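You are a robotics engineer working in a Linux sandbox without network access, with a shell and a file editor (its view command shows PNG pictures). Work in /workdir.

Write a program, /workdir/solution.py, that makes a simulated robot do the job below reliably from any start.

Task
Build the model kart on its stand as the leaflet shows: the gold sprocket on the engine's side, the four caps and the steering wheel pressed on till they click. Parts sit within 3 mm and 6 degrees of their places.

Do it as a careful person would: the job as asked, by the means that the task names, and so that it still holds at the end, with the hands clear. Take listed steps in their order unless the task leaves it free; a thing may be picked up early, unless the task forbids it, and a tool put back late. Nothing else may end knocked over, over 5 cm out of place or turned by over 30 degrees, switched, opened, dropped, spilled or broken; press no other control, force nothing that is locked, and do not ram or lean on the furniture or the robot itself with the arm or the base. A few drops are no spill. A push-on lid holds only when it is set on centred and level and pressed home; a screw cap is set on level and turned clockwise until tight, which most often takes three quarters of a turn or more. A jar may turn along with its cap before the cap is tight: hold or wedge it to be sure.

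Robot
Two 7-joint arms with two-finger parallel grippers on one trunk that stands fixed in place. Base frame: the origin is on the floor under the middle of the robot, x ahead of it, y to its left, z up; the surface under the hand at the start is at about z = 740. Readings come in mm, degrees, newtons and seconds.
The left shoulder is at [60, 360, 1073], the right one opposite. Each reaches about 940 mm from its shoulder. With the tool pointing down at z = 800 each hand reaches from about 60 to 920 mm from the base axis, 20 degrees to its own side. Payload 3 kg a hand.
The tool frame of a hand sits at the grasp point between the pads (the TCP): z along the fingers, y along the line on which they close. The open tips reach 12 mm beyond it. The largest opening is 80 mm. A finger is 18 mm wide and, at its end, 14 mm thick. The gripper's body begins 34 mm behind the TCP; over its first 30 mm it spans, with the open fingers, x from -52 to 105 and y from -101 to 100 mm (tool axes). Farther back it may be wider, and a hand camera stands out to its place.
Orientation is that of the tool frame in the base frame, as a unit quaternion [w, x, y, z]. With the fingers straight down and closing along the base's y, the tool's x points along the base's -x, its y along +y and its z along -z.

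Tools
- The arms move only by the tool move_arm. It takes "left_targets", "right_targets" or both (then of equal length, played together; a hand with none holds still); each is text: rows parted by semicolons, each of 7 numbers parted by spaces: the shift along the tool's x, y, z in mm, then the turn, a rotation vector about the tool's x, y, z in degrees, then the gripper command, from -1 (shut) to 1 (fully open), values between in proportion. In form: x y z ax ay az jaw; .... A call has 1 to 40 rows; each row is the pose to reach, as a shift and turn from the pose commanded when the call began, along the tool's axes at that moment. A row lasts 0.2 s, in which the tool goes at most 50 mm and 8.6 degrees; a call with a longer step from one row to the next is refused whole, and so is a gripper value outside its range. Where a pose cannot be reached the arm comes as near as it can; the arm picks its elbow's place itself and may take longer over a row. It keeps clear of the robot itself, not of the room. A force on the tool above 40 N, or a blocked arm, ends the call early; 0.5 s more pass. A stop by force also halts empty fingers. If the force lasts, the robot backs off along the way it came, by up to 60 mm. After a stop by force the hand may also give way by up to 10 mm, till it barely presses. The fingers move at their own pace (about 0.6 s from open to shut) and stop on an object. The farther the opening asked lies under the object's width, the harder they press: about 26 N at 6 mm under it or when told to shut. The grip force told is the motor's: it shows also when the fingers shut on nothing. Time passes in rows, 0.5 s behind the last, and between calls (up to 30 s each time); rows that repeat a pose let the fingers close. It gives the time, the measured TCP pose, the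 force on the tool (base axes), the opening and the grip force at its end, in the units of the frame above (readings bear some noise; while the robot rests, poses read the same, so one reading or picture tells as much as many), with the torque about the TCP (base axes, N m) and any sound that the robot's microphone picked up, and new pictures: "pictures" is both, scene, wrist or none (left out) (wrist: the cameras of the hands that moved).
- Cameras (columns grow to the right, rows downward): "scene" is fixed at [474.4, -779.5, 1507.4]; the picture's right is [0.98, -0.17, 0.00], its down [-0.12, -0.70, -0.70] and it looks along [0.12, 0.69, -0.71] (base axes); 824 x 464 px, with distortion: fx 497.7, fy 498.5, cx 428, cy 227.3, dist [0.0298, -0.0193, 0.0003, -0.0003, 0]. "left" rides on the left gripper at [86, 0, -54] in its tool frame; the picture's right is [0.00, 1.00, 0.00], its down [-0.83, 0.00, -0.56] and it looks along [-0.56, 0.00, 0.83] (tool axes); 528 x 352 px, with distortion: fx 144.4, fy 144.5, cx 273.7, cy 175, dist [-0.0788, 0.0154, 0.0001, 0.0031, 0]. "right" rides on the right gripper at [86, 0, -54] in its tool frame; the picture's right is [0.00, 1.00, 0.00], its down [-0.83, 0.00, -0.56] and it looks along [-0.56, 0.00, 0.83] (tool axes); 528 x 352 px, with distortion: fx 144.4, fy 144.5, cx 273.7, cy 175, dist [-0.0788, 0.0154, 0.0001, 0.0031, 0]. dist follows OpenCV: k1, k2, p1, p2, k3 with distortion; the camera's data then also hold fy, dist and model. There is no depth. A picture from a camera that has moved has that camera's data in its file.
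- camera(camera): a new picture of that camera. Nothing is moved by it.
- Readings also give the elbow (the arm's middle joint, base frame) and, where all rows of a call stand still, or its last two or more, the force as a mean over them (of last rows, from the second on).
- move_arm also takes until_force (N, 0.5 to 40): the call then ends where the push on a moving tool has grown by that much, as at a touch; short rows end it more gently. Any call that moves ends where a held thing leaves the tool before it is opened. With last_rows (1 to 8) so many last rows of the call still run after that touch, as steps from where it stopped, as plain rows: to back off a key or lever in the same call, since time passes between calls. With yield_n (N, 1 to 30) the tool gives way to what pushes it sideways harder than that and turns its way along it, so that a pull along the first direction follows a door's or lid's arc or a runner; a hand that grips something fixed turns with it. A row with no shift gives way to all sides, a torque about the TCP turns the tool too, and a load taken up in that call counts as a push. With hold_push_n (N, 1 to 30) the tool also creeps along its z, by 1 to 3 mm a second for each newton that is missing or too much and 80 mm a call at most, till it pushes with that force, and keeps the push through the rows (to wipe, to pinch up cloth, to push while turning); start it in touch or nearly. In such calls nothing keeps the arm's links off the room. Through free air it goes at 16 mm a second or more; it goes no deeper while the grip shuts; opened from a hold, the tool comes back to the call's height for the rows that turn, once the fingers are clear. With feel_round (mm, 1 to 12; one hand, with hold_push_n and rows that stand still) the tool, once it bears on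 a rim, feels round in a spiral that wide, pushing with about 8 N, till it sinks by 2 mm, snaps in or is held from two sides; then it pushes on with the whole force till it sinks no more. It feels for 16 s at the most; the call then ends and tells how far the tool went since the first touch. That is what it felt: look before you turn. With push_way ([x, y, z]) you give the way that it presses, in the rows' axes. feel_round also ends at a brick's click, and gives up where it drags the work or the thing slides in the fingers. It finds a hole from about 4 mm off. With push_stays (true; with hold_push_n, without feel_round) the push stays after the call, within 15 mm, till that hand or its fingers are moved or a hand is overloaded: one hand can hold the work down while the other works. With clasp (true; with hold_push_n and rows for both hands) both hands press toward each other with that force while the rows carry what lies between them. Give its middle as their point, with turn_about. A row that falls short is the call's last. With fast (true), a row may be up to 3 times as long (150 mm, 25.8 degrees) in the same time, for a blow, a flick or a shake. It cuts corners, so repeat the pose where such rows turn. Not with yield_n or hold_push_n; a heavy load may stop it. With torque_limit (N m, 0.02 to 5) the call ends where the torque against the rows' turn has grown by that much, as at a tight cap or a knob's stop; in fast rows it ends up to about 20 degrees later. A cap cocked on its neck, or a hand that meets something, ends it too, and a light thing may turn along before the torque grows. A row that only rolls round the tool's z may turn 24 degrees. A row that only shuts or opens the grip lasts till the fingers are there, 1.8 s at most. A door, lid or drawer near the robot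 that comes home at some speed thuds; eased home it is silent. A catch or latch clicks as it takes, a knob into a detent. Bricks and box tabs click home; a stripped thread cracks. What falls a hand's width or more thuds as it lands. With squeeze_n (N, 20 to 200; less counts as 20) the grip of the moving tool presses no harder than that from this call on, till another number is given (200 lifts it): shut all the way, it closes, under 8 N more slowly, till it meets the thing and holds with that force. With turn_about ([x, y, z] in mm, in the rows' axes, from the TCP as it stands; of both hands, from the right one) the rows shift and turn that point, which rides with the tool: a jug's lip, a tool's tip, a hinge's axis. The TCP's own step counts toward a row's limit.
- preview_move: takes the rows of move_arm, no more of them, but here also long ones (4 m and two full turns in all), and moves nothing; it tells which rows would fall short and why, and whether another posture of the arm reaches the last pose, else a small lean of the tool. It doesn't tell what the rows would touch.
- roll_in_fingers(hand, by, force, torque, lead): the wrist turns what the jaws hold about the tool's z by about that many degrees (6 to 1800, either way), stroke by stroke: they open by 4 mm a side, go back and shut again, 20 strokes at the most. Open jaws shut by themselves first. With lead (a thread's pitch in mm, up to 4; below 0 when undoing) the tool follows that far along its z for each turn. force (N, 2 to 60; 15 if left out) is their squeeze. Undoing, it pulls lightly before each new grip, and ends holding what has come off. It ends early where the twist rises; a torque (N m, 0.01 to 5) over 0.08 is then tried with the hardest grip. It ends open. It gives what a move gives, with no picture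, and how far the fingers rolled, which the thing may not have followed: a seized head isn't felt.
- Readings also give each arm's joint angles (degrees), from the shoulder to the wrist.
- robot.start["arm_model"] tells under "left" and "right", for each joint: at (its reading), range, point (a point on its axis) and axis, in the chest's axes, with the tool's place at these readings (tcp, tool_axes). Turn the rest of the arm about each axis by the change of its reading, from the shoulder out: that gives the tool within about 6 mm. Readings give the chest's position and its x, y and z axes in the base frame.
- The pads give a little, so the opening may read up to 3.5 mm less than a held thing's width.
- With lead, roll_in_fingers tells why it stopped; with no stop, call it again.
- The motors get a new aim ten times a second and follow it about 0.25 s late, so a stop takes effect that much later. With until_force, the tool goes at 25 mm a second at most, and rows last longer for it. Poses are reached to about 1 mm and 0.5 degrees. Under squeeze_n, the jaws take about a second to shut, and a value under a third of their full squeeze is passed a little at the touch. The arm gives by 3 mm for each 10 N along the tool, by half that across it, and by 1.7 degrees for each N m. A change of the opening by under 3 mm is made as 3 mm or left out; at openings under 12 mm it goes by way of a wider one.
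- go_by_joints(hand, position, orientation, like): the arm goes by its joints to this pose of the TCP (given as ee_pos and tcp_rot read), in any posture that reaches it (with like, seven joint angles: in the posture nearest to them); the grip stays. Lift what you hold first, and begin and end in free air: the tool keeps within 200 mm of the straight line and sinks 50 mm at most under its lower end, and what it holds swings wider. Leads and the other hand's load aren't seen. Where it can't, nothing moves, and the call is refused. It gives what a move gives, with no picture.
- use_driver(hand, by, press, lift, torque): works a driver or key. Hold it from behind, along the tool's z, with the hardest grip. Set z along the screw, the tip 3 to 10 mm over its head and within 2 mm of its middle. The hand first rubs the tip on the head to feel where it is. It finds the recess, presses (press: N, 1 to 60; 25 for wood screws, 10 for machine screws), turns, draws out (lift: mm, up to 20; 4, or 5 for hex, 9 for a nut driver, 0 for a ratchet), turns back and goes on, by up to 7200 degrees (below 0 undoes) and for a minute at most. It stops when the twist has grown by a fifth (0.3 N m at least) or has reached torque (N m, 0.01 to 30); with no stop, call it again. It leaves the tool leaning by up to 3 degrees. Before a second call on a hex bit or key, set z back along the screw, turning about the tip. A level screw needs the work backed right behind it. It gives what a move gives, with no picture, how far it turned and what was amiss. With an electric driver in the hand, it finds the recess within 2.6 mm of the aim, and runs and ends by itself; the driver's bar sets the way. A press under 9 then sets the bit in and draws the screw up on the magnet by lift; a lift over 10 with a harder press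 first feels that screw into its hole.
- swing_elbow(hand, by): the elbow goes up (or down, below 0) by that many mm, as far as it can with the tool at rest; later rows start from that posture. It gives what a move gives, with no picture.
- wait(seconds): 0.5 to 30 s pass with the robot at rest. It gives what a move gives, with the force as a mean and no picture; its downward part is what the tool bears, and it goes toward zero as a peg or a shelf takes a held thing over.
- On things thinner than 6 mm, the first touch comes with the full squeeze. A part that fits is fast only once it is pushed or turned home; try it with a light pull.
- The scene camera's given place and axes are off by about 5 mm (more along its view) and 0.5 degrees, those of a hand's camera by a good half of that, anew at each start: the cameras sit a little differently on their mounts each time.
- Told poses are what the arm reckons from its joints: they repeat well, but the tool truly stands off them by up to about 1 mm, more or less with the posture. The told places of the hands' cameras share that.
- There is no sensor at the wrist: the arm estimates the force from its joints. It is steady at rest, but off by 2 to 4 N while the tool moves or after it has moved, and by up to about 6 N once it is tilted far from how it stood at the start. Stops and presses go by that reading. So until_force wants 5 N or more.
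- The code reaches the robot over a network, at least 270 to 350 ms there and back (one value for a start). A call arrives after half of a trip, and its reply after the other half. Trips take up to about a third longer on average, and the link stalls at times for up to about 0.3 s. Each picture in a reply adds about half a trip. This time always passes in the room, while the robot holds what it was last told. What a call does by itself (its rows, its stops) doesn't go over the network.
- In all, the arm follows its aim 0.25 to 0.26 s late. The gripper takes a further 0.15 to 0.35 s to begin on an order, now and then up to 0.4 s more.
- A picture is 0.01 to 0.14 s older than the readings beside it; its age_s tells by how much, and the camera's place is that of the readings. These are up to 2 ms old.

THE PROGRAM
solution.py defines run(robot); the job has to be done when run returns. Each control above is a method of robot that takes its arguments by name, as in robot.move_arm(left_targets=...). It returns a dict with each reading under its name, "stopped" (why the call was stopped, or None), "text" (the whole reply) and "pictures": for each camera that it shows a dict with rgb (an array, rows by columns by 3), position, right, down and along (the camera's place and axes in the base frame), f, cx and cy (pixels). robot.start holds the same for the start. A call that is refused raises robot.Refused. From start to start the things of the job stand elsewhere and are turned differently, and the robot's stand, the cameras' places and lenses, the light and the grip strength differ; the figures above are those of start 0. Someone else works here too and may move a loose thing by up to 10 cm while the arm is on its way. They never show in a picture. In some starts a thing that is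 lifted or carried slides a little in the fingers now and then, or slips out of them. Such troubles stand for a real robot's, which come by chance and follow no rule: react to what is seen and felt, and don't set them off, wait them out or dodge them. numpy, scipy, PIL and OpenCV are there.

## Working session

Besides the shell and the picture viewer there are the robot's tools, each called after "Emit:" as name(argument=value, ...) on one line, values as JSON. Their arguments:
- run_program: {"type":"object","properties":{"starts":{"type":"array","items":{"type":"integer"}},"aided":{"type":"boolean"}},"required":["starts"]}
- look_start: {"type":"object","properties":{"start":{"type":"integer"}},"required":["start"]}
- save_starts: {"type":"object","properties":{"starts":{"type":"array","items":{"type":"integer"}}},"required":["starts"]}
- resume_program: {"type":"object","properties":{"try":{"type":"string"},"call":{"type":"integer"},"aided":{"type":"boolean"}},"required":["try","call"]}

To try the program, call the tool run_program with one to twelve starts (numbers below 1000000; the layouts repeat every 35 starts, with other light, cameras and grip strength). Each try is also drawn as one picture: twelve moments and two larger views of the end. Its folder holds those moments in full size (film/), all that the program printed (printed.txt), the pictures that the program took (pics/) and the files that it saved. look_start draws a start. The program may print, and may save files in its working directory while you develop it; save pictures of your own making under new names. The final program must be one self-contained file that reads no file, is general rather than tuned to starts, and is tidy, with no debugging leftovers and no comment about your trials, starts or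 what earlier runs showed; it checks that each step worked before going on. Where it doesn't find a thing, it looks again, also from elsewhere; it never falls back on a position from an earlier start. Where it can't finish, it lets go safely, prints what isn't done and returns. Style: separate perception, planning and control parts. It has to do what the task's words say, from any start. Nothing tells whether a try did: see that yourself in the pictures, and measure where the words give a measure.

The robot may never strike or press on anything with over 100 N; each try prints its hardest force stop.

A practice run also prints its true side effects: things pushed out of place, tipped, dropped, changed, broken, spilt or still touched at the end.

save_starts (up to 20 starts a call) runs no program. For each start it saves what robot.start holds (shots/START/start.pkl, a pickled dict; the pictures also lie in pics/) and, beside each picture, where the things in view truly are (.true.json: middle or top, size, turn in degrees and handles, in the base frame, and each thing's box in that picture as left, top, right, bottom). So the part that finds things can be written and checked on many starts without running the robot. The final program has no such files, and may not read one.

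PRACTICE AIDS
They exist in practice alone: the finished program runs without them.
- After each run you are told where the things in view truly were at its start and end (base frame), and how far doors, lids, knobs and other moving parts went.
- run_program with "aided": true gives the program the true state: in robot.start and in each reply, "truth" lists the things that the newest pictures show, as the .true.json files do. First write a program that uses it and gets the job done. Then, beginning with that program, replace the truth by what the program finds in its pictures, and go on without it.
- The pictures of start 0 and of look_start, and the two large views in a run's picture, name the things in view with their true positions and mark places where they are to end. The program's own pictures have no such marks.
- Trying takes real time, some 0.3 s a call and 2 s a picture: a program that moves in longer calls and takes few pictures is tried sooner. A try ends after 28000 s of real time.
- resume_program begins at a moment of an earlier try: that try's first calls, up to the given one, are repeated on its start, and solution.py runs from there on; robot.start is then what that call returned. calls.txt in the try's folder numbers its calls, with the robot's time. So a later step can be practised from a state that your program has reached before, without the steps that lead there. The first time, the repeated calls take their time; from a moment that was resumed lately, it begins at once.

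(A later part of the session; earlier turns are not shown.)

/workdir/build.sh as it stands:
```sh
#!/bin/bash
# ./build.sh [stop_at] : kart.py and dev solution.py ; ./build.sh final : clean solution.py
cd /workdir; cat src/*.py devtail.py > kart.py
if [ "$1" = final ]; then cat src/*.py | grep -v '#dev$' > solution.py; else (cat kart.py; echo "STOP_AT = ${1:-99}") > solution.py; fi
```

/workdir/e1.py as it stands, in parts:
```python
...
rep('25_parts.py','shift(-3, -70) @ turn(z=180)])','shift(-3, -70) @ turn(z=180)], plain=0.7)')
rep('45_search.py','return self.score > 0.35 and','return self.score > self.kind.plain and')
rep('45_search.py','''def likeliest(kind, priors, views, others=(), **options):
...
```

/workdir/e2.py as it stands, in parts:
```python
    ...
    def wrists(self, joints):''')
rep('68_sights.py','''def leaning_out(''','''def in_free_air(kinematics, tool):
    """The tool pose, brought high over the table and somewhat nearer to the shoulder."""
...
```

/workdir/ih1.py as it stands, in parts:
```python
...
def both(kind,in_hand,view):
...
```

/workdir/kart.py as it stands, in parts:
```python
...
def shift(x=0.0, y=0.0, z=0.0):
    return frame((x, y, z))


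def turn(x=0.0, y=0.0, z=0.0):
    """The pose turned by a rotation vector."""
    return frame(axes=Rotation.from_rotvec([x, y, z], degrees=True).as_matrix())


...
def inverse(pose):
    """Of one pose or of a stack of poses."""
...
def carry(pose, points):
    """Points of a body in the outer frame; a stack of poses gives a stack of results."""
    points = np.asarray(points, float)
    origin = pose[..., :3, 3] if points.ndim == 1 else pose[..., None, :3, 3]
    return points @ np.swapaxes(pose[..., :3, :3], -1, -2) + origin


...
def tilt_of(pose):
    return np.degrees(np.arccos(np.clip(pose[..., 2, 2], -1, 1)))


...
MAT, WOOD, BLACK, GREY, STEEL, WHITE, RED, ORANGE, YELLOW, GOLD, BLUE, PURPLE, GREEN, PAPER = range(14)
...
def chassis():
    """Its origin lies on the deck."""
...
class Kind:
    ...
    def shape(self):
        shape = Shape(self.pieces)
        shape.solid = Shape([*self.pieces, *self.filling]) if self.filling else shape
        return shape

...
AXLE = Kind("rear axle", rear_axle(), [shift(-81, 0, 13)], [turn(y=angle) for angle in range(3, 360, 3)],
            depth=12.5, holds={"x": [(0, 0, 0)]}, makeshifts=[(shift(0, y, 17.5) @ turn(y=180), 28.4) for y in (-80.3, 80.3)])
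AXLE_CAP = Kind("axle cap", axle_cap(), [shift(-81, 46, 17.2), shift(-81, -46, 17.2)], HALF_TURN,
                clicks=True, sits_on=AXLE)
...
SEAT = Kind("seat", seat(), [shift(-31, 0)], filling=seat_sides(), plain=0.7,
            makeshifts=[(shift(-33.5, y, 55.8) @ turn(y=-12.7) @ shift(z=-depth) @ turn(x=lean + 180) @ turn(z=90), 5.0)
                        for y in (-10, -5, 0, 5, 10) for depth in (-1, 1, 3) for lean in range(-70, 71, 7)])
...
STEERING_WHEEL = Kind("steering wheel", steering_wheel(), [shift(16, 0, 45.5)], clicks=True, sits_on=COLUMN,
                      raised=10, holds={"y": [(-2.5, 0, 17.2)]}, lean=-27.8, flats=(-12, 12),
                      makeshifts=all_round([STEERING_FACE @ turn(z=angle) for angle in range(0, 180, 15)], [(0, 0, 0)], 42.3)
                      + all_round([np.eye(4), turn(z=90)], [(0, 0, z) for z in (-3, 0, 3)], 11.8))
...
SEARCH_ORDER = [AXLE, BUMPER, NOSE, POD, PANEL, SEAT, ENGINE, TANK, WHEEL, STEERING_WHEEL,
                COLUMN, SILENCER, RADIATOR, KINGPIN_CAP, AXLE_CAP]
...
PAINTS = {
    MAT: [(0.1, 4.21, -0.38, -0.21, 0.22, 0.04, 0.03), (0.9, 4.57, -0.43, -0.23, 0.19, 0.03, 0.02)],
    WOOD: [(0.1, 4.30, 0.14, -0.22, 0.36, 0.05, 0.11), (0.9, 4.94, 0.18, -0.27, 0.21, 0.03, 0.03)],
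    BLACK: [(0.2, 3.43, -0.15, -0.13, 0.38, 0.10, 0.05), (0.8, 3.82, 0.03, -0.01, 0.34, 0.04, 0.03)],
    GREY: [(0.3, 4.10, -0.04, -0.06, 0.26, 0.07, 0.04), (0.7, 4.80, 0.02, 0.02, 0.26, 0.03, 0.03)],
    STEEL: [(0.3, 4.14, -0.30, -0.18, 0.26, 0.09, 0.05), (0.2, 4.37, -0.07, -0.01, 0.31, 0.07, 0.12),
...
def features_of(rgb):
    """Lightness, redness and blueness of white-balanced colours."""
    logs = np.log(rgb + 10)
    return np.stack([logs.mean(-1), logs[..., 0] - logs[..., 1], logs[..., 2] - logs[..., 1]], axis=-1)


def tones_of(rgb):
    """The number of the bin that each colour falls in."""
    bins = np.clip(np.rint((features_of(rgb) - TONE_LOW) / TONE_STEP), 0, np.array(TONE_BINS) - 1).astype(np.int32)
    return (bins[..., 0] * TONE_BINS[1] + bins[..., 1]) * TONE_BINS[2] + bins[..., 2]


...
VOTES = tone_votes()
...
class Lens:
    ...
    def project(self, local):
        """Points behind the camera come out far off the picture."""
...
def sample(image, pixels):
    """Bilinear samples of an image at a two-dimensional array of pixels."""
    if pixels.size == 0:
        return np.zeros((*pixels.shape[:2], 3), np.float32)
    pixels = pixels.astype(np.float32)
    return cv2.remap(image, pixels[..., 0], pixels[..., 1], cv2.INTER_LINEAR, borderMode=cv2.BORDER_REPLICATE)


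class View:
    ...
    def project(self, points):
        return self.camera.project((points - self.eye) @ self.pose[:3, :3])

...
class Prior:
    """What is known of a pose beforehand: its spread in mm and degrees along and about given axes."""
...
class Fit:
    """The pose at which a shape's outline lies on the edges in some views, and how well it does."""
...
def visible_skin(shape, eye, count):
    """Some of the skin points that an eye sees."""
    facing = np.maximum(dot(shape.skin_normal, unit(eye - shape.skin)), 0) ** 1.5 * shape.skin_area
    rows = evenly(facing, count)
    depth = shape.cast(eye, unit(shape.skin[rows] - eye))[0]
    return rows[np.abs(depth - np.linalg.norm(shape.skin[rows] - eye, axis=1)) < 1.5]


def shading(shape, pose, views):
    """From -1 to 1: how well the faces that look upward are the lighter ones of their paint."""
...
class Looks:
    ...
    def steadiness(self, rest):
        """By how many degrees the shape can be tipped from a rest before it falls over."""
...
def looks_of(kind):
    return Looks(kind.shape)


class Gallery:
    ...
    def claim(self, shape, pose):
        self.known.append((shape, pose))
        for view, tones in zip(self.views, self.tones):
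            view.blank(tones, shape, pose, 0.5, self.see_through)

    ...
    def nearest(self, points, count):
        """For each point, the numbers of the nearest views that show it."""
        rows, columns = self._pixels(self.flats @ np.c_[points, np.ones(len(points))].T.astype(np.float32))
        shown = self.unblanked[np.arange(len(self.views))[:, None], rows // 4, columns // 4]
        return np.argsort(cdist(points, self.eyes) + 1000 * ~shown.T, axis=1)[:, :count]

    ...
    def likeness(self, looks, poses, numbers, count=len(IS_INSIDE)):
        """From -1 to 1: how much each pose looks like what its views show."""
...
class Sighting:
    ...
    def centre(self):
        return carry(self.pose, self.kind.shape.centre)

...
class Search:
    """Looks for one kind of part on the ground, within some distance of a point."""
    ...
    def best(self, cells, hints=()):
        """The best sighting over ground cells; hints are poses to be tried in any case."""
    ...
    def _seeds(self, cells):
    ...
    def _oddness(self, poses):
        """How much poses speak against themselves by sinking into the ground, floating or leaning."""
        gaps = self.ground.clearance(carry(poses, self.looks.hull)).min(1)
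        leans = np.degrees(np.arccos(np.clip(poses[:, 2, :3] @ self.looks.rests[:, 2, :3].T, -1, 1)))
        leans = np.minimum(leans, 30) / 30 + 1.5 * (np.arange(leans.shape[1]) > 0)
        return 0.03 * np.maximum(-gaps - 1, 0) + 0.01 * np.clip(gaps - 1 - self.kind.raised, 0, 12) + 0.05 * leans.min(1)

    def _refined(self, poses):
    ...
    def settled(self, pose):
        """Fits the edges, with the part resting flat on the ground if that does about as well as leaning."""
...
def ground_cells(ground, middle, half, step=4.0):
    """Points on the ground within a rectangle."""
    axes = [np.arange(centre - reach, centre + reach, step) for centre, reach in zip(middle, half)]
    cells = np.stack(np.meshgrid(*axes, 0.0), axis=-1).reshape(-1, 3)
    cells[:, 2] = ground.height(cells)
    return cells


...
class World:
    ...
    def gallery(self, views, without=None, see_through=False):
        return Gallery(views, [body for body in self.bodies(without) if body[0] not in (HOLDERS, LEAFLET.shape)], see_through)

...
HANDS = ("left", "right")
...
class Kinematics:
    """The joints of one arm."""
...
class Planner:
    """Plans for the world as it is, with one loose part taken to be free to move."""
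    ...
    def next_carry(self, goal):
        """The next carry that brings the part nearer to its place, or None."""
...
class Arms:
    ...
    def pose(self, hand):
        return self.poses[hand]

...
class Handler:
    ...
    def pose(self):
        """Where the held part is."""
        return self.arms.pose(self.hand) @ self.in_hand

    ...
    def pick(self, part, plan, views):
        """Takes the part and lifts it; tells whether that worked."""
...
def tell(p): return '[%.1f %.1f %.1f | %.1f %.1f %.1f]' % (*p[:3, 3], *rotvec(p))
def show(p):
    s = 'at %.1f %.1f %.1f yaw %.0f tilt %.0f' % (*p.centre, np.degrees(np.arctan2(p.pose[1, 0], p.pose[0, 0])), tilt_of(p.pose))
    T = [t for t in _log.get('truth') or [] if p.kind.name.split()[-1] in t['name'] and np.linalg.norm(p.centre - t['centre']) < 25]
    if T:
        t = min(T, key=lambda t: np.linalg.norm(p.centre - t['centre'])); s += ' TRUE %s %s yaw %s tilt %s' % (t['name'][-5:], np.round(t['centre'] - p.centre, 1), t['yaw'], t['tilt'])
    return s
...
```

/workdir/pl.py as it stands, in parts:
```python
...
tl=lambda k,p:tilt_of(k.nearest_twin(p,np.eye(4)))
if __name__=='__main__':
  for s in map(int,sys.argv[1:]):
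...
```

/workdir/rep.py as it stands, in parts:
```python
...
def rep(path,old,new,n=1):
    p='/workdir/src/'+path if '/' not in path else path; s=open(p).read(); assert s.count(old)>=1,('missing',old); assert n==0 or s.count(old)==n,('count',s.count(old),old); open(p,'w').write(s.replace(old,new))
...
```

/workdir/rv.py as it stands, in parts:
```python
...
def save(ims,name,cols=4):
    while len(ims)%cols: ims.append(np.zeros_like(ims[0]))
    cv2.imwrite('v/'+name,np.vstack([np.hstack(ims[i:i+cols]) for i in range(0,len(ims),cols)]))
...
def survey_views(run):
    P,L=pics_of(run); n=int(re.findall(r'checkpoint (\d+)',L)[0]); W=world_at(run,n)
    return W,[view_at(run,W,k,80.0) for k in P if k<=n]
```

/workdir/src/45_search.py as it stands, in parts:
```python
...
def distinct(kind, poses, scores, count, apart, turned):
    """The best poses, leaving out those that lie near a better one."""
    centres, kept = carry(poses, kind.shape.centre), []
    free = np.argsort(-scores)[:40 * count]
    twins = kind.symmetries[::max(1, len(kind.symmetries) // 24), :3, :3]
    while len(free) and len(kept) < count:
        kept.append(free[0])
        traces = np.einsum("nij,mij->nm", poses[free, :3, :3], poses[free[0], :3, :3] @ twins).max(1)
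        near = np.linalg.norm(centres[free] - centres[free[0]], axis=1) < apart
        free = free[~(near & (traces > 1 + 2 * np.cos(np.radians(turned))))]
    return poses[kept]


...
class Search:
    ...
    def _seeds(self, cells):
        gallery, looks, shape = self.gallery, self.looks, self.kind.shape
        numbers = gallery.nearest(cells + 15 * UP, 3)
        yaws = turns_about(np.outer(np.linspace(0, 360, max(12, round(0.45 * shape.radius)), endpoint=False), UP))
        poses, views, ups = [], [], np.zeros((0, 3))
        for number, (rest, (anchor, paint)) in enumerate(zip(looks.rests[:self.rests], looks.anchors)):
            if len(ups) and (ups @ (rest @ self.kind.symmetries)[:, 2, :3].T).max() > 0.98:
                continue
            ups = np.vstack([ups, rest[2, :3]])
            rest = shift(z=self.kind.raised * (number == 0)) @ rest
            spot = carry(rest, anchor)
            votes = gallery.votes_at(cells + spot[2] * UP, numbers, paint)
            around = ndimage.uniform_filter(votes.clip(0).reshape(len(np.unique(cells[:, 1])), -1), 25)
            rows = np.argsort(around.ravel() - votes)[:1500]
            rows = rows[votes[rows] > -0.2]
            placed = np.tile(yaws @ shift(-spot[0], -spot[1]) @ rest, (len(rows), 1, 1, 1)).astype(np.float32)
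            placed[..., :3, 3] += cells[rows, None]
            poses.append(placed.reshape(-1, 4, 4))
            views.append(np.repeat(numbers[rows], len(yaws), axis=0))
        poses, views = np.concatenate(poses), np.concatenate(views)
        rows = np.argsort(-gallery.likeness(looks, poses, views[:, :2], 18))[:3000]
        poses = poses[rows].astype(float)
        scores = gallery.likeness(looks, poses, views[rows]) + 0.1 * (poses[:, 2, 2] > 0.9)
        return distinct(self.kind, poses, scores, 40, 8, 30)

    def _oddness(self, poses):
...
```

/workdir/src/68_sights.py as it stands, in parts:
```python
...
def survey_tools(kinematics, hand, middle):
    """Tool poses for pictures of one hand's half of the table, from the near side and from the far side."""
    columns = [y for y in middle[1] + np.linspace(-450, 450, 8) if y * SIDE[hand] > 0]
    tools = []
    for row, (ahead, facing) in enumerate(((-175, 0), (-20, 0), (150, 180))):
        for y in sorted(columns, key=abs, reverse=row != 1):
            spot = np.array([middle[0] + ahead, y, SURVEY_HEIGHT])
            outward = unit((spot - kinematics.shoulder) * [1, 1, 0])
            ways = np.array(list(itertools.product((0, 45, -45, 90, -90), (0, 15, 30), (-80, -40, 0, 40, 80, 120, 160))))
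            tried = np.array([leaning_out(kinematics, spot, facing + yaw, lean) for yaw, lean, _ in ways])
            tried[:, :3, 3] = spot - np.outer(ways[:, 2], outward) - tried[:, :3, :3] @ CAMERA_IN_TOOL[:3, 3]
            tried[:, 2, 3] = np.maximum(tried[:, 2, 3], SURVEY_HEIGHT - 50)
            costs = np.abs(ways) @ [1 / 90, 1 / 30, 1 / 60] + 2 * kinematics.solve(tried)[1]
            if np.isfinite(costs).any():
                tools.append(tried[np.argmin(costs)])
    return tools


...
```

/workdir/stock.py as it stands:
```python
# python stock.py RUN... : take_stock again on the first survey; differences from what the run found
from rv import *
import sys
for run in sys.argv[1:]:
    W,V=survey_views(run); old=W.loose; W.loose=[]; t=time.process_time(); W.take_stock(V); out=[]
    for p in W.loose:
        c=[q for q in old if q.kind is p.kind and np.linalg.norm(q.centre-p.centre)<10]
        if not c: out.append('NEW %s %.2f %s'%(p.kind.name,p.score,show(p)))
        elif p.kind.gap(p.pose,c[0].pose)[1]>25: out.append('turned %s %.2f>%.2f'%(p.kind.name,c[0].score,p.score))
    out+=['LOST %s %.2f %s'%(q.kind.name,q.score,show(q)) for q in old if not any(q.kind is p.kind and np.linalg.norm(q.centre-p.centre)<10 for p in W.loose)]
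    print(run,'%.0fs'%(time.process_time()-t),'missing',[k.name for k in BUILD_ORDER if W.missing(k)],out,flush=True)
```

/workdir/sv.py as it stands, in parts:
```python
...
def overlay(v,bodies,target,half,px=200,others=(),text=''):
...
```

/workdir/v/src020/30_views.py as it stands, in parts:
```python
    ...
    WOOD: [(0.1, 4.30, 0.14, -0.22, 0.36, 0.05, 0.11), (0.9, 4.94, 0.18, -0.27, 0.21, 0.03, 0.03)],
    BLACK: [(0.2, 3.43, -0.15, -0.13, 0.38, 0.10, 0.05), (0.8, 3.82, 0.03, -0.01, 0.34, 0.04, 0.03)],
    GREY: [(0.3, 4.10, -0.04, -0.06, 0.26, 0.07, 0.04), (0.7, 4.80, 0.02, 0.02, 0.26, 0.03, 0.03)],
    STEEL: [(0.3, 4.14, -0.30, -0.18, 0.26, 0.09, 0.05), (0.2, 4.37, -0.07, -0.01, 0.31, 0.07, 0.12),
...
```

```bash
cd /workdir && export OMP_NUM_THREADS=1 OPENBLAS_NUM_THREADS=1 && cat > t.py <<'E'
from rv import *
ims=[]
for run,kind,pt in (('028_start97',AXLE,(694,124,760)),('028_start99',SEAT,(807,57,764))):
    W,V=survey_views(run)
    G=W.gallery(V); pt=np.array(pt,float)
    for half in ((330,640),(60,100)):
        f=Search(G,W.ground,kind).best(ground_cells(W.ground,W.ground.pose[:2,3] if half[0]>100 else pt[:2],half))
        print(run,half,round(f.score,2),show(f))
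    nums=G.nearest(pt[None],5)[0]; print([(k,V[k].eye.round()) for k in nums])
    for k in nums: ims.append(overlay(V[k],[f.body],pt,kind.shape.radius*1.4,300)[...,::-1])
save(ims,'a.png',5)
E
python t.py; cat src/40_fit.py
```

```text
028_start97 (330, 640) 0.69 at 695.3 123.6 759.2 yaw -3 tilt 0
028_start97 (60, 100) 0.8 at 695.3 123.7 759.1 yaw 178 tilt 0
[(5, array([421., 175., 943.])), (4, array([420.,  48., 941.])), (16, array([420., -88., 944.])), (7, array([420., 433., 941.])), (1, array([303., 293., 942.]))]
028_start99 (330, 640) 0.44 at 327.9 -268.1 777.8 yaw 73 tilt 65
028_start99 (60, 100) 0.54 at 807.2 57.2 767.0 yaw 4 tilt 7
[(4, array([567.,  45., 941.])), (6, array([567., 301., 941.])), (17, array([ 569., -213.,  941.])), (3, array([413.,  44., 940.])), (2, array([413., 173., 941.]))]
# ======================================================================================
# Perception: fitting a shape to the edges in pictures
# ======================================================================================

def first_hit(bodies, eye, rays):
    """Depth and paint of what rays meet first among (shape, pose) bodies."""
    depth, paint = np.full(len(rays), np.inf), np.full(len(rays), -1)
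    for shape, pose in bodies:
        new_depth, new_paint = shape.cast(carry(inverse(pose), eye), rays @ pose[:3, :3])
        paint = np.where(new_depth < depth, new_paint, paint)
        depth = np.minimum(depth, new_depth)
    return depth, paint


class Outline:
    """The points at which a body should show an edge in a view; they can be carried along a little."""

    def __init__(self, view, shape, pose, others=(), most=200):
        self.view = view
        rows, points, outward = shape.contours(carry(inverse(pose), view.eye))
        keep = np.flatnonzero(view.camera.holds(view.project(carry(pose, points))))
        stride = len(keep) // most + 1
        keep = keep[::stride]
        edges, points, outward = shape.edges[rows[keep]], points[keep], outward[keep]
        away = np.linalg.norm(carry(pose, points) - view.eye, axis=1)
        beside = carry(pose, points + outward * (0.7 * away / view.camera.focal[0])[:, None])
        depth, behind = first_hit([(shape, pose), *others], view.eye, unit(beside - view.eye))
        inside = shape.colours[edges[:, 13].astype(int)]
        seen = (depth > away - 1.5) & (behind != inside)
        self.own_points, self.own_outward, self.inside = points[seen], outward[seen], inside[seen]
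        points, along = carry(pose, self.own_points), edges[seen, 3:6] @ pose[:3, :3].T
        pixels = view.project(points)
        along = (view.project(points + 0.1 * along) - pixels) / 0.1
        across = (view.project(points + 0.1 * self.own_outward @ pose[:3, :3].T) - pixels) / 0.1
        normals = unit(np.c_[-along[:, 1], along[:, 0]])
        self.normals = normals * np.sign(dot(normals, across))[:, None]
        self.scale = np.maximum(dot(self.normals, across), 1e-3)
        self.length = np.linalg.norm(along, axis=1) * edges[seen, 14] * stride

    def edges(self, points, reach):
        """For each point: how far outward the picture's edge lies (pixels), and how clear it is."""
        steps = np.arange(-reach - 2, reach + 2.01, 0.5)
        strips = sample(self.view.image, self.view.project(points)[:, None] + steps[:, None] * self.normals[:, None])
        slope = np.linalg.norm(strips[:, 4:-2] - strips[:, 2:-4], axis=2)
        before, here, after = slope[:, :-2], slope[:, 1:-1], slope[:, 2:]
        places = steps[4:-4] + 0.25 * (before - after) / np.minimum(before - 2 * here + after, -1e-6)
        clear = np.where((here >= before) & (here > after), np.clip(here / (here + 12) * 2 - 0.4, 0, 1), 0)
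        votes = VOTES[self.inside[:, None], tones_of(strips)]
        drop = np.where(self.inside[:, None] == STEEL, 0.7, np.clip(votes[:, 1:-7] - votes[:, 7:-1], -1, 1))
        clear = clear * np.maximum(0.4 + 0.6 * drop, 0.1)
        best = np.argmax(clear * np.exp(-0.5 * (np.clip(places, -99, 99) / (0.6 * reach)) ** 2), axis=1)
        rows = np.arange(len(best))
        return np.where(clear[rows, best] > 0, places[rows, best], 0), clear[rows, best]

    def measure(self, pose, pivot, reach):
        """Normal equations for a shift of the body and a turn about the pivot; agreeing and whole length."""
        if len(self.own_points) == 0:
            return np.zeros((6, 6)), np.zeros(6), np.zeros(2)
        points, outward = carry(pose, self.own_points), self.own_outward @ pose[:3, :3].T
        offsets, clear = self.edges(points, reach)
        tolerance = max(0.5, 0.4 * reach)
        weights = clear / (1 + (offsets / tolerance) ** 2) ** 2 * np.minimum(self.length, 8) / 8
        weights *= (self.scale / (0.6 * tolerance)) ** 2
        slopes = np.c_[outward, np.radians(np.cross(points - pivot, outward))]
        agreeing = self.length @ (clear * np.exp(-0.5 * (offsets / 0.7) ** 2))
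        return (slopes.T @ (slopes * weights[:, None]), slopes.T @ (weights * offsets / self.scale),
                np.array([agreeing, self.length.sum()]))


class Prior:
    """What is known of a pose beforehand: its spread in mm and degrees along and about given axes."""

    def __init__(self, pose, spread, axes=np.eye(3)):
        self.pose = pose
        both = np.kron(np.eye(2), axes)
        self.firmness = both @ np.diag(1 / np.array(spread, float) ** 2) @ both.T

    def pull(self, pose, point):
        miss = np.r_[carry(self.pose, point) - carry(pose, point), rotvec(self.pose @ inverse(pose))]
        return self.firmness @ miss


class Fit:
    """The pose at which a shape's outline lies on the edges in some views, and how well it does."""

    def __init__(self, shape, prior, views, others=(), reaches=(3, 2, 1.5), point=None, start=None, most=200):
        point = shape.centre if point is None else point
        pose = prior.pose if start is None else start
        for reach in reaches:
            outlines = [Outline(view, shape, pose, [*view.fingers, *others], most) for view in views]
            for _ in range(3):
                pivot = carry(pose, point)
                firmness, pull, lengths = map(sum, zip(*(outline.measure(pose, pivot, reach) for outline in outlines)))
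                step = np.linalg.solve(firmness + prior.firmness, pull + prior.pull(pose, point))
                pose = nudged(pose, 1.2 * step, pivot)
        self.pose, self.firmness = pose, firmness
        self.length, self.agreement = lengths[1], lengths[0] / (lengths[1] + 10)


def calibrate(views, chassis_pose=None):
    """Corrects a camera's mount by the fingers in its views and, once that is known, by the chassis."""
    camera = views[0].camera
    still = copy.copy(views[0])
    still.image = np.mean([view.image for view in views], axis=0)
    if chassis_pose is None:
        camera.offset[:3] = rough_offset(still)
    firmness = np.diag(1 / np.array([4, 4, 4, 0.35, 0.35, 0.35, 5, 5, 5, 5, 5, 5]) ** 2)
    for reach in (2.5, 2.5, 2, 2, 1.5, 1.5, 1.5):
        matrix, vector = firmness.copy(), -firmness @ np.r_[camera.offset, np.zeros(6)]
        terms = [(still, *finger) for finger in still.fingers]
        terms += [(view, CHASSIS.shape, chassis_pose) for view in views
                  if chassis_pose is not None and np.linalg.norm(view.eye - chassis_pose[:3, 3]) < 330]
        for view, shape, pose in terms:
            view.remount()
            outline = Outline(view, shape, pose, () if shape is FINGER else view.fingers, 300)
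            own_matrix, own_vector, _ = outline.measure(pose, view.eye, reach)
            link = np.c_[-np.kron(np.eye(2), view.pose[:3, :3]), np.eye(6)]
            link[:3, 9:] = np.radians(np.cross(np.eye(3), view.eye - pose[:3, 3])).T
            link[:, 6:] *= shape is not FINGER
            weight = 2.0 if shape is FINGER else 0.15
            matrix += weight * link.T @ own_matrix @ link
            vector += weight * link.T @ own_vector
        step = 1.2 * np.linalg.solve(matrix, vector)
        camera.offset = camera.offset + step[:6]
        if chassis_pose is not None:
            chassis_pose = nudged(chassis_pose, step[6:], chassis_pose[:3, 3])
    for view in views:
        view.remount()


def rough_offset(view):
    """The shift of a camera off its told place that puts the fingers' outlines on the strongest edges."""
    outlines = [(Outline(view, shape, pose), pose) for shape, pose in view.fingers]
    local = np.vstack([carry(inverse(view.told) @ pose, outline.own_points) for outline, pose in outlines])
    normals = np.vstack([outline.normals for outline, _ in outlines])
    shifts = np.array(list(itertools.product(np.arange(-15, 15.1, 1.5), repeat=3)))
    pixels = view.camera.project(local - shifts[:, None])
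    steps = np.linalg.norm(sample(view.image, pixels + 1.2 * normals) - sample(view.image, pixels - 1.2 * normals), axis=2)
    return shifts[np.argmax(np.minimum(steps, 60).mean(1))]
```

View /workdir/v/a.png

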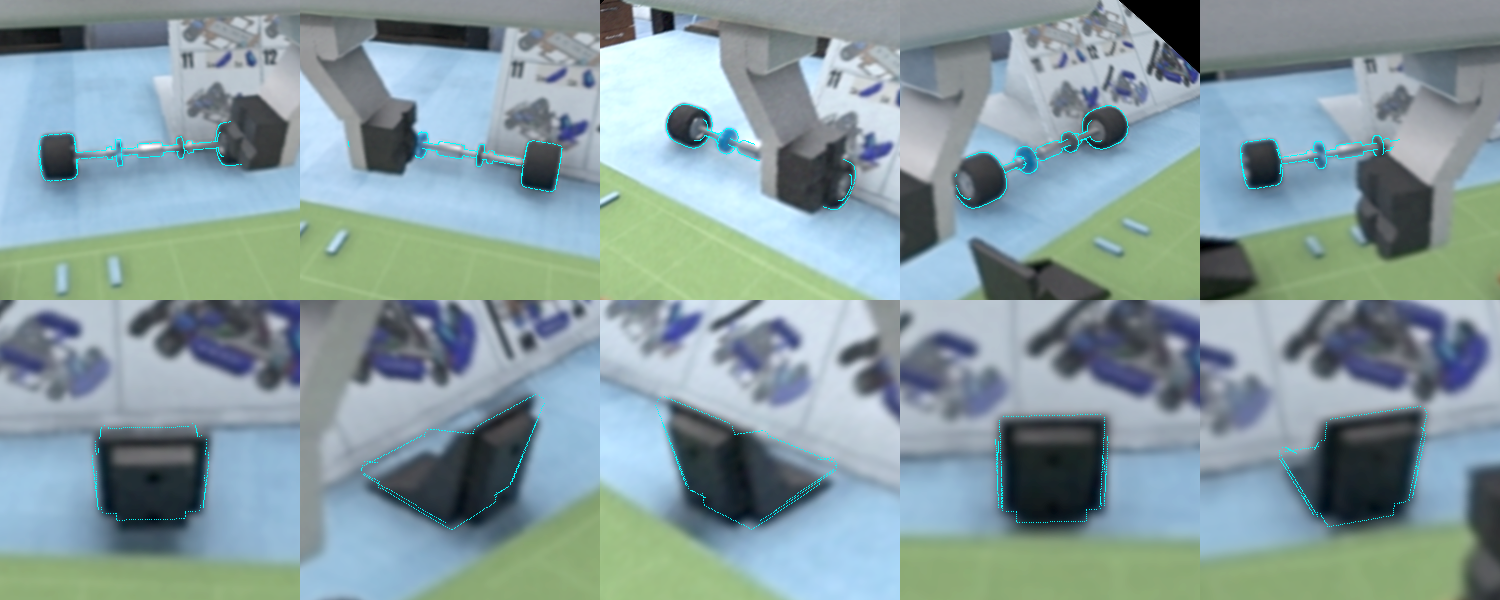

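```bash
cd /workdir && export OMP_NUM_THREADS=1 OPENBLAS_NUM_THREADS=1 && cat > t.py <<'E'
from rv import *
def planner_for(W,part): return Planner(W,{h:Kinematics(W.d['start'],h) for h in HANDS},part)
def say(plan): return plan and (plan.pick.hand, plan.final, plan.onward is not None, round(plan.cost, 1), plan.width, plan.pick.opening, tell(plan.pick.tool), 'lean %.0f'%tilt_of(plan.pick.tool@turn(y=180)))
if __name__=='__main__':
  ims=[]
  for run,kind,pt in (('028_start97',AXLE,(694,124,760)),('028_start103',AXLE,(918,123,760)),('028_start99',SEAT,(807,57,764))):
    W,V=survey_views(run)
    G=W.gallery(V); pt=np.array(pt,float); S=Search(G,W.ground,kind)
    if kind is AXLE: f=S.best(ground_cells(W.ground,pt[:2],(60,100)))
    else:
        c=[]
        for r in looks_of(kind).rests:
            for yaw in range(0,360,15):
                p=turn(z=yaw)@r; cc=carry(p,kind.shape.centre); c.append(shift(pt[0]-cc[0],pt[1]-cc[1],W.ground.table)@p)
        c=np.array(c); sc=G.likeness(looks_of(kind),c,np.repeat(G.nearest(pt[None],5),len(c),0))
        fs=sorted((S.settled(c[i]) for i in np.argsort(-sc)[:8]),key=lambda f:-f.score); print([(round(f.score,2),show(f)) for f in fs[:4]]); f=fs[0]
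        print([round(tilt_of(r)) for r in looks_of(kind).rests],[round(looks_of(kind).steadiness(r)) for r in looks_of(kind).rests])
        for k in G.nearest(pt[None],5)[0]: ims.append(overlay(V[k],[f.body],pt,kind.shape.radius*1.4,300))
    W.loose.append(f); print(run,round(f.score,2),show(f))
    for dx in (0,-3,3):
        W2=copy.copy(W); W2.leaflet=shift(dx)@W.leaflet
        print('  ',dx,say(planner_for(W2,f).next_carry(W.chassis@kind.places[0])))
  save(ims,'a.png',5)
E
python t.py; cp t.py pf.py
```

```text
028_start97 0.8 at 695.3 123.7 759.1 yaw 178 tilt 0
   0 ('left', True, False, 1.8, 12.161005991569255, 26.161005991569255, '[695.3 124.1 762.4 | 126.0 120.8 -8.3]', 'lean 8')
   -3 ('left', True, False, 1.8, 12.161005991569255, 26.161005991569255, '[695.3 124.1 762.4 | 126.0 120.8 -8.3]', 'lean 8')
   3 ('left', True, False, 1.8, 12.161005991569255, 26.161005991569255, '[695.3 124.1 762.4 | 126.0 120.8 -8.3]', 'lean 8')
028_start103 0.89 at 916.1 122.2 759.8 yaw -179 tilt 0
   0 ('left', False, False, 5.6, 28.4, 42.4, '[906.5 202.3 775.4 | -174.7 -1.8 -41.9]', 'lean 27')
   -3 ('left', False, False, 5.6, 28.4, 42.4, '[906.5 202.3 775.4 | -174.7 -1.8 -41.9]', 'lean 27')
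   3 ('left', False, False, 5.6, 28.4, 42.4, '[906.5 202.3 775.4 | -174.7 -1.8 -41.9]', 'lean 27')
[(0.74, 'at 805.2 56.6 764.7 yaw -175 tilt 77'), (0.52, 'at 808.9 58.9 765.8 yaw 11 tilt 6'), (0.43, 'at 804.5 56.6 765.8 yaw -7 tilt 0'), (0.43, 'at 806.9 58.2 769.2 yaw 9 tilt 0')]
[0, 77, 143, 90, 90, 50, 50] [29, 26, 50, 26, 26, 12, 12]
028_start99 0.74 at 805.2 56.6 764.7 yaw -175 tilt 77
   0 ('left', False, False, 2.8, 44.40088584625482, 58.40088584625482, '[796.0 55.8 771.9 | -7.9 174.2 0.4]', 'lean 6')
   -3 ('left', False, False, 2.8, 44.40088584625482, 58.40088584625482, '[796.0 55.8 771.9 | -7.9 174.2 0.4]', 'lean 6')
   3 ('left', False, False, 2.8, 44.40088584625482, 58.40088584625482, '[796.0 55.8 771.9 | -7.9 174.2 0.4]', 'lean 6')
```

View /workdir/v/a.png

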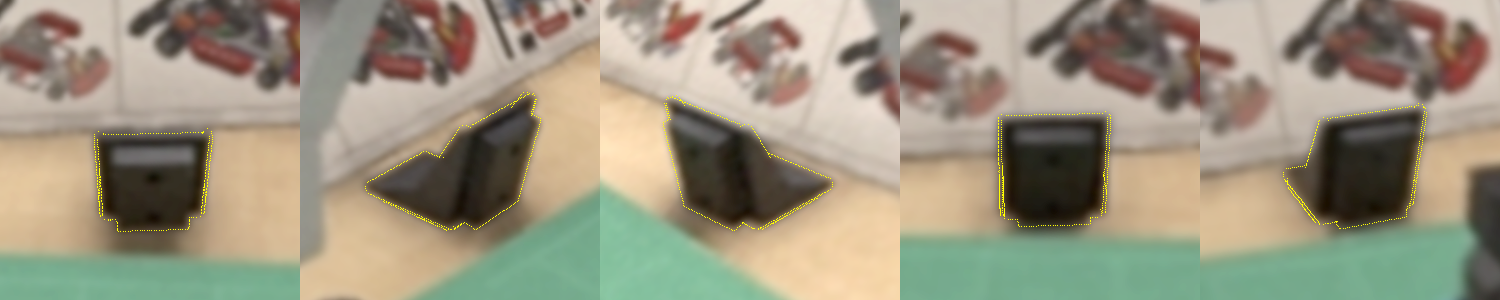

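```bash
cd /workdir && export OMP_NUM_THREADS=1 OPENBLAS_NUM_THREADS=1 && cat > t.py <<'E'
from rv import *
W,V=survey_views('028_start99'); kind=SEAT; pt=np.array((807,57,764.)); G=W.gallery(V); S=Search(G,W.ground,kind)
r=looks_of(kind).rests[1]; best=None
c=[]
for yaw in range(0,360,15):
    p=turn(z=yaw)@r; cc=carry(p,kind.shape.centre); c.append(shift(pt[0]-cc[0],pt[1]-cc[1],W.ground.table)@p)
c=np.array(c); nums=G.nearest(pt[None],5); sc=G.likeness(looks_of(kind),c,np.repeat(nums,len(c),0)); f=S.settled(c[np.argmax(sc)])
views=[V[k] for k in nums[0]]
print('like',G.likeness(looks_of(kind),f.pose[None],nums),'shade',shading(kind.shape,f.pose,views),'odd',S._oddness(f.pose[None]),'agree',Fit(kind.shape,Prior(f.pose,[.1]*6),views).agreement)
for v in views:
    rows=visible_skin(kind.shape,carry(inverse(f.pose),v.eye),200); rgb=sample(v.image,v.project(carry(f.pose,kind.shape.skin[rows]))[None])[0]
    F=features_of(rgb); print(np.percentile(F,[15,50,85],axis=0).round(2).tolist(),VOTES[BLACK,tones_of(rgb)].mean().round(2), VOTES[:,tones_of(rgb)].mean(1).argmax())
print(BLACK,GOLD,list(PAINTS))
E
python t.py
```

```text
like [0.00620461] shade 0.7072246402015958 odd [0.05] agree 0.5068757261969085
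[[3.18, 0.04, -0.33], [3.39, 0.13, -0.25], [4.11, 0.19, -0.06]] 0.03 1
[[3.25, 0.07, -0.28], [3.58, 0.14, -0.18], [3.94, 0.19, -0.12]] 0.22 1
[[3.28, 0.06, -0.29], [3.71, 0.15, -0.21], [4.26, 0.2, -0.09]] 0.08 1
[[3.02, 0.02, -0.3], [3.18, 0.09, -0.23], [3.91, 0.2, -0.08]] 0.29 2
[[3.06, 0.05, -0.3], [3.37, 0.12, -0.24], [4.04, 0.18, -0.1]] 0.1 1
2 9 [0, 1, 2, 3, 4, 5, 6, 7, 8, 9, 10, 11, 12, 13]
```

```bash
cd /workdir && export OMP_NUM_THREADS=1 OPENBLAS_NUM_THREADS=1 && python - <<'E'
from rep import *
rep('30_views.py',"""    BLACK: [(0.2, 3.43, -0.15, -0.13, 0.38, 0.10, 0.05), (0.8, 3.82, 0.03, -0.01, 0.34, 0.04, 0.03)],
""","""    BLACK: [(0.2, 3.43, -0.15, -0.13, 0.38, 0.10, 0.05), (0.08, 3.3, 0.10, -0.22, 0.28, 0.06, 0.07),
            (0.8, 3.82, 0.03, -0.01, 0.34, 0.04, 0.03)],
""")
rep('68_sights.py',"""    for row, (ahead, facing) in enumerate(((-175, 0), (-20, 0), (150, 180))):
        for y in sorted(columns, key=abs, reverse=row != 1):""","""    for row, (ahead, facing) in enumerate(((-175, 0), (-35, 0), (95, 0), (150, 180))):
        for y in sorted(columns, key=abs, reverse=row % 2 == 0):""")
E
./build.sh; python t.py | head -1; sed -i "s/    print(run,'%.0fs'/    print(run,'low',[(p.kind.name[:7],round(p.score,2)) for p in W.loose if p.score<.95],'%.0fs'/" stock.py
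R=$(ls runs | grep -E '^(019|020|021|024|028)'); echo $R | wc -w; (echo $R | tr ' ' '\n' | awk 'NR%2==0' | xargs python stock.py > v/o1.txt 2>&1 &  echo $R | tr ' ' '\n' | awk 'NR%2==1' | xargs python stock.py > v/o2.txt 2>&1; wait); cat v/o1.txt v/o2.txt | sort | sed 's/_start/_/; s/missing \[\]//; s/low \[\]//'
```

```text
like [0.41107763] shade 0.6866882321762846 odd [0.05] agree 0.7355595038148212
40
019_35  16s  []
019_37  16s  []
019_38  14s  ['turned rear axle 1.11>1.36', 'NEW rear bumper 1.64 at 644.4 365.4 763.2 yaw -90 tilt 0', 'turned front wheel 1.27>1.41']
019_42  14s  ['turned rear axle 1.02>1.33', 'NEW rear bumper 1.62 at 594.8 350.3 763.6 yaw 178 tilt 0']
020_39 low [('silence', 0.93)] 14s  []
020_40  14s  []
020_44 low [('engine', 0.89)] 13s  []
020_45 low [('engine', 0.92)] 13s  []
020_50 low [('engine', 0.74), ('silence', 0.85)] 13s  []
020_53  13s  ['turned side pod 1.28>0.98', 'turned axle cap 1.20>1.20']
020_56 low [('engine', 0.93)] 13s  []
020_57  13s  []
020_69 low [('engine', 0.83)] 13s  []
021_36 low [('engine', 0.81)] 16s missing ['steering wheel'] ['LOST steering wheel 0.96 at 523.5 -210.4 773.4 yaw -89 tilt 0']
021_41  14s  []
021_43  14s  []
021_44 low [('engine', 0.83)] 13s  []
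021_45 low [('engine', 0.93)] 13s  ['NEW seat 1.25 at 754.8 335.0 768.4 yaw 28 tilt 0']
021_46  14s  []
021_47 low [('silence', 0.93)] 13s  []
021_53  14s  ['turned axle cap 1.22>1.20']
021_57 low [('steerin', 0.89)] 14s  []
024_78 low [('engine', 0.91)] 14s  []
024_83 low [('engine', 0.86), ('silence', 0.9)] 14s  []
024_84 low [('engine', 0.81), ('silence', 0.77)] 14s  []
024_86 low [('engine', 0.9)] 14s  []
024_87  14s  []
024_89 low [('engine', 0.92), ('silence', 0.92)] 14s  []
024_90  14s  []
024_93 low [('engine', 0.88)] 14s  []
024_94  14s  []
028_100 low [('steerin', 0.88)] 14s  []
028_101  14s  []
028_102  14s  []
028_103  14s  ['NEW rear axle 1.07 at 916.2 122.2 759.8 yaw -179 tilt 0']
028_95  13s  []
028_96 low [('radiato', 0.75)] 13s  ['NEW seat 1.39 at 774.5 257.6 775.1 yaw -20 tilt 15']
028_97  14s  ['NEW rear axle 0.97 at 695.5 123.7 759.0 yaw 178 tilt 0']
028_98 low [('engine', 0.9), ('silence', 0.91)] 14s  []
028_99  13s  ['NEW seat 1.03 at 806.1 56.0 762.9 yaw 2 tilt 0']
```

```bash
cd /workdir && export OMP_NUM_THREADS=1 OPENBLAS_NUM_THREADS=1 && cat > t.py <<'E'
from rv import *
import kart
W,V=survey_views('021_start36'); kind=STEERING_WHEEL; old=[p for p in W.loose if p.kind is kind][0]; W.loose=[p for p in W.loose if SEARCH_ORDER.index(p.kind)<SEARCH_ORDER.index(kind)]
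G=W.gallery(V); S=Search(G,W.ground,kind); cells=ground_cells(W.ground, W.ground.pose[:2, 3], (330, 640))
f=S.settled(old.pose); print(f.score, G.likeness(looks_of(kind),f.pose[None],G.nearest(f.centre[None],5)))
seeds=S._seeds(cells); c=carry(seeds,kind.shape.centre); print(np.c_[c,G.likeness(looks_of(kind),seeds,G.nearest(c,3))*100].round().astype(int).tolist())
p,s=S._refined(seeds); print(np.c_[carry(p,kind.shape.centre),s*100].round().astype(int).tolist())
print(looks_of(kind).anchors)
E
python t.py
```

```text
0.970131013587202 [0.40594632]
[[318, 251, 765, -34], [326, -121, 765, -14], [317, -230, 765, -4], [322, 7, 765, 24], [322, 15, 765, 28], [326, -113, 765, -13], [317, -198, 765, -3], [317, -206, 765, -3], [322, -5, 765, 30], [321, -190, 765, -6], [318, 275, 765, -34], [321, -222, 765, -3], [318, 151, 765, -21], [318, 131, 765, -10], [321, -258, 765, -7], [318, 123, 765, -8], [318, 143, 765, -23], [310, 251, 765, -29], [330, -237, 765, 1], [322, -129, 765, -19], [317, -274, 765, -7], [319, -227, 765, -19], [319, 149, 765, -13], [322, 298, 765, 32], [314, 235, 765, -26], [318, 126, 765, -18], [326, -306, 765, -16], [314, 263, 765, -28], [330, -261, 765, 1], [317, -238, 765, -4], [326, -294, 765, -12], [317, -298, 765, -16], [322, -253, 765, -11], [326, -93, 765, -8], [318, -226, 765, -15], [317, -282, 765, -4], [330, 7, 765, -3], [317, -310, 765, -16], [318, 290, 765, -12], [524, -211, 775, 29]]
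[[524, -211, 774, 41], [322, -5, 765, 17], [326, -241, 765, 16], [324, -88, 765, 15], [331, -263, 764, 14], [317, -128, 767, 13], [319, 7, 765, 12], [316, -254, 766, 12], [327, -112, 767, 11], [318, -126, 767, 10], [312, -227, 767, 9], [321, 12, 765, 8], [319, -277, 765, 7], [330, 6, 769, 2]]
[(array([-5.41848919, -1.58258147, 18.03526059]), 6), (array([2.74074328, 0.06055465, 0.        ]), 2), (array([-4.97616992, -0.78307738, 18.26846909]), 6), (array([-5.41848919, -1.58258147, 18.03526059]), 6), (array([-0.1516339 ,  1.98300853, 20.81215837]), 6), (array([-5.9       , -0.42899932,  5.56349464]), 2), (array([-12.30179344,  17.42016512,  14.85205127]), 2)]
```

```bash
cd /workdir && export OMP_NUM_THREADS=1 OPENBLAS_NUM_THREADS=1 && cat > ranks.py <<'E'
# rank of the first true seed for every part of a survey
from rv import *
import sys
for run in sys.argv[1:]:
    W,V=survey_views(run); old=W.loose; W.loose=[]; G=W.gallery(V); cells=W.table_cells(G) if hasattr(W,'table_cells') else ground_cells(W.ground, W.ground.pose[:2, 3], (330, 640)); out=[]; t=time.process_time()
    for kind in SEARCH_ORDER:
        todo=[p for p in old if p.kind is kind]
        while todo:
            c=carry(Search(G,W.ground,kind)._seeds(cells),kind.shape.centre)
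            r=[min([i for i in range(len(c)) if np.linalg.norm(c[i]-p.centre)<12]+[99]) for p in todo]; p=todo.pop(int(np.argmin(r))); G.claim(*p.body)
            if min(r)>2: out.append((kind.name,min(r)))
    print(run,'%.0fs'%(time.process_time()-t),out,flush=True)
E
cat > both.sh <<'E'
#!/bin/bash
# ./both.sh script.py REGEX : on two processors
R=$(ls runs | grep -E "$2"); (echo $R | tr ' ' '\n' | awk 'NR%2==0' | xargs python $1 > v/o1.txt 2>&1 &  echo $R | tr ' ' '\n' | awk 'NR%2==1' | xargs python $1 > v/o2.txt 2>&1; wait); cat v/o1.txt v/o2.txt | sort | sed 's/_start/_/; s/missing \[\]//; s/low \[\]//'
E
chmod +x both.sh; ./both.sh ranks.py '^(019|020|021|024|028)' | grep -v '\[\]'
```

```text
019_35 10s [('nose cone', 3)]
019_42 7s [('steering wheel', 4)]
020_57 7s [('steering wheel', 3)]
020_69 7s [('rear axle', 16)]
021_36 8s [('steering wheel', 39)]
021_44 7s [('silencer', 3)]
021_46 7s [('rear axle', 4)]
024_84 7s [('steering wheel', 3)]
024_86 7s [('rear axle', 7)]
024_94 7s [('steering wheel', 9)]
028_101 7s [('steering wheel', 9)]
028_95 7s [('steering wheel', 4)]
```

```bash
cd /workdir && export OMP_NUM_THREADS=1 OPENBLAS_NUM_THREADS=1 && python - <<'E'
from rep import *
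rep('45_search.py',"""        scores = gallery.likeness(looks, poses, views[rows]) + 0.1 * (poses[:, 2, 2] > 0.9)
""","""        scores = gallery.likeness(looks, poses, gallery.nearest(carry(poses, shape.centre), 5)) + 0.1 * (poses[:, 2, 2] > 0.9)
""")
E
./build.sh; ./both.sh ranks.py '^(019|020|021|024|028)' | grep -v '\[\]'
```

```text
019_35 10s [('nose cone', 3)]
021_41 8s [('axle cap', 99)]
024_84 8s [('rear bumper', 10)]
```

```bash
cd /workdir && export OMP_NUM_THREADS=1 OPENBLAS_NUM_THREADS=1 && cat > t.py <<'E'
from rv import *
W,V=survey_views('021_start41'); kind=AXLE_CAP; old=[p for p in W.loose if p.kind is kind]; W.loose=[p for p in W.loose if p.kind is not kind]
print([(round(p.score,2),show(p)) for p in old])
G=W.gallery(V); cells=ground_cells(W.ground, W.ground.pose[:2, 3], (330, 640))
for p in old:
    S=Search(G,W.ground,kind)
    seeds=S._seeds(cells); c=carry(seeds,kind.shape.centre); print(np.c_[c,G.likeness(looks_of(kind),seeds,G.nearest(c,5))*100].round().astype(int).tolist()[:14])
    f=S.best(cells); print(f.score,show(f)); G.claim(*f.body)
E
python t.py; grep -m2 -A1 "examine axle cap" runs/021_start41/log.txt | cut -c1-200
```

```text
[(1.72, 'at 741.4 350.4 755.7 yaw -169 tilt 0'), (1.56, 'at 476.5 313.9 754.8 yaw -30 tilt 38')]
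[[744, 349, 756, 59], [744, 353, 756, 52], [742, 353, 755, 59], [743, 351, 756, 58], [741, 348, 755, 57], [741, 349, 755, 56], [839, -559, 746, 43], [752, -543, 746, 51], [742, 352, 755, 48], [743, 351, 756, 48], [848, -576, 746, 36], [839, -567, 746, 35], [723, -595, 746, 35], [752, -548, 746, 34]]
1.7199088465657058 at 741.4 350.4 755.7 yaw 11 tilt 0
[[839, -559, 746, 43], [752, -543, 746, 51], [848, -576, 746, 36], [839, -567, 746, 35], [723, -595, 746, 35], [752, -548, 746, 34], [848, -568, 746, 33], [847, -563, 746, 32], [764, -547, 746, 32], [752, -552, 746, 31], [744, -553, 746, 41], [752, -547, 746, 31], [855, -587, 746, 31], [840, -568, 746, 31]]
0.4788321513342247 at 742.7 -551.6 750.6 yaw -107 tilt 13
examine axle cap (1.6, array([0.5, 0.4]), 'at 741.6 350.0 755.7 yaw -169 tilt 0')
plan axle cap ('left', True, False, 1.3, 30.001111665580538, 44.00111166558054, 41.00111166558054, '[741.6 350.0 764.1 | 115.1 138.4 -0.0]', '[0.0 -0.0 14.9 | 127.3 -127.3 -0.0]')
--
examine axle cap (1.58, array([0.8, 1.8]), 'at 476.5 313.6 754.1 yaw -30 tilt 39 TRUE e cap [-0.5 -0.6  0.9] yaw 151.0 tilt 38')
   #102 t216 move l 26r  -> [441.4, 371.9, 824.6] F[0.6, 0.2, 1.0] w79.5  
```

```bash
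cd /workdir && export OMP_NUM_THREADS=1 OPENBLAS_NUM_THREADS=1 && grep -n "distinct(" src/*.py | cut -c1-170; python - <<'E'
from rep import *
rep('45_search.py',"""        return distinct(self.kind, poses, scores, 40, 8, 30)
""","""        return np.vstack([distinct(self.kind, poses, scores, *choice) for choice in ((15, 50, 180), (30, 8, 30))])
""")
rep('45_search.py',"""    free = np.argsort(-scores)[:40 * count]
""","""    free = np.argsort(-scores)[:3000]
""")
rep('45_search.py',"traces > 1 + 2 * np.cos(np.radians(turned))","traces > 0.999 + 2 * np.cos(np.radians(turned))")
E
./build.sh; ./both.sh ranks.py '^(019|020|021|024|028)' | grep -v '\[\]'
```

```text
src/45_search.py:213:def distinct(kind, poses, scores, count, apart, turned):
src/45_search.py:266:        rivals = [*hints[:1], *distinct(self.kind, poses[upright], scores[upright], 2, 5, 20),
src/45_search.py:267:                  *distinct(self.kind, poses[~upright], scores[~upright], 3, 5, 20)]
src/45_search.py:297:        return distinct(self.kind, poses, scores, 40, 8, 30)
src/50_world.py:33:             for start in (pose, shift(z=-4) @ pose, *distinct(kind, slid, scores, 5, 4, 8))]
src/66_planner.py:128:        return distinct(kind, poses[usable], scores[usable], count, 60, 50)
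021_41 8s [('rear bumper', 16), ('axle cap', 3)]
024_84 7s [('rear bumper', 25)]
```

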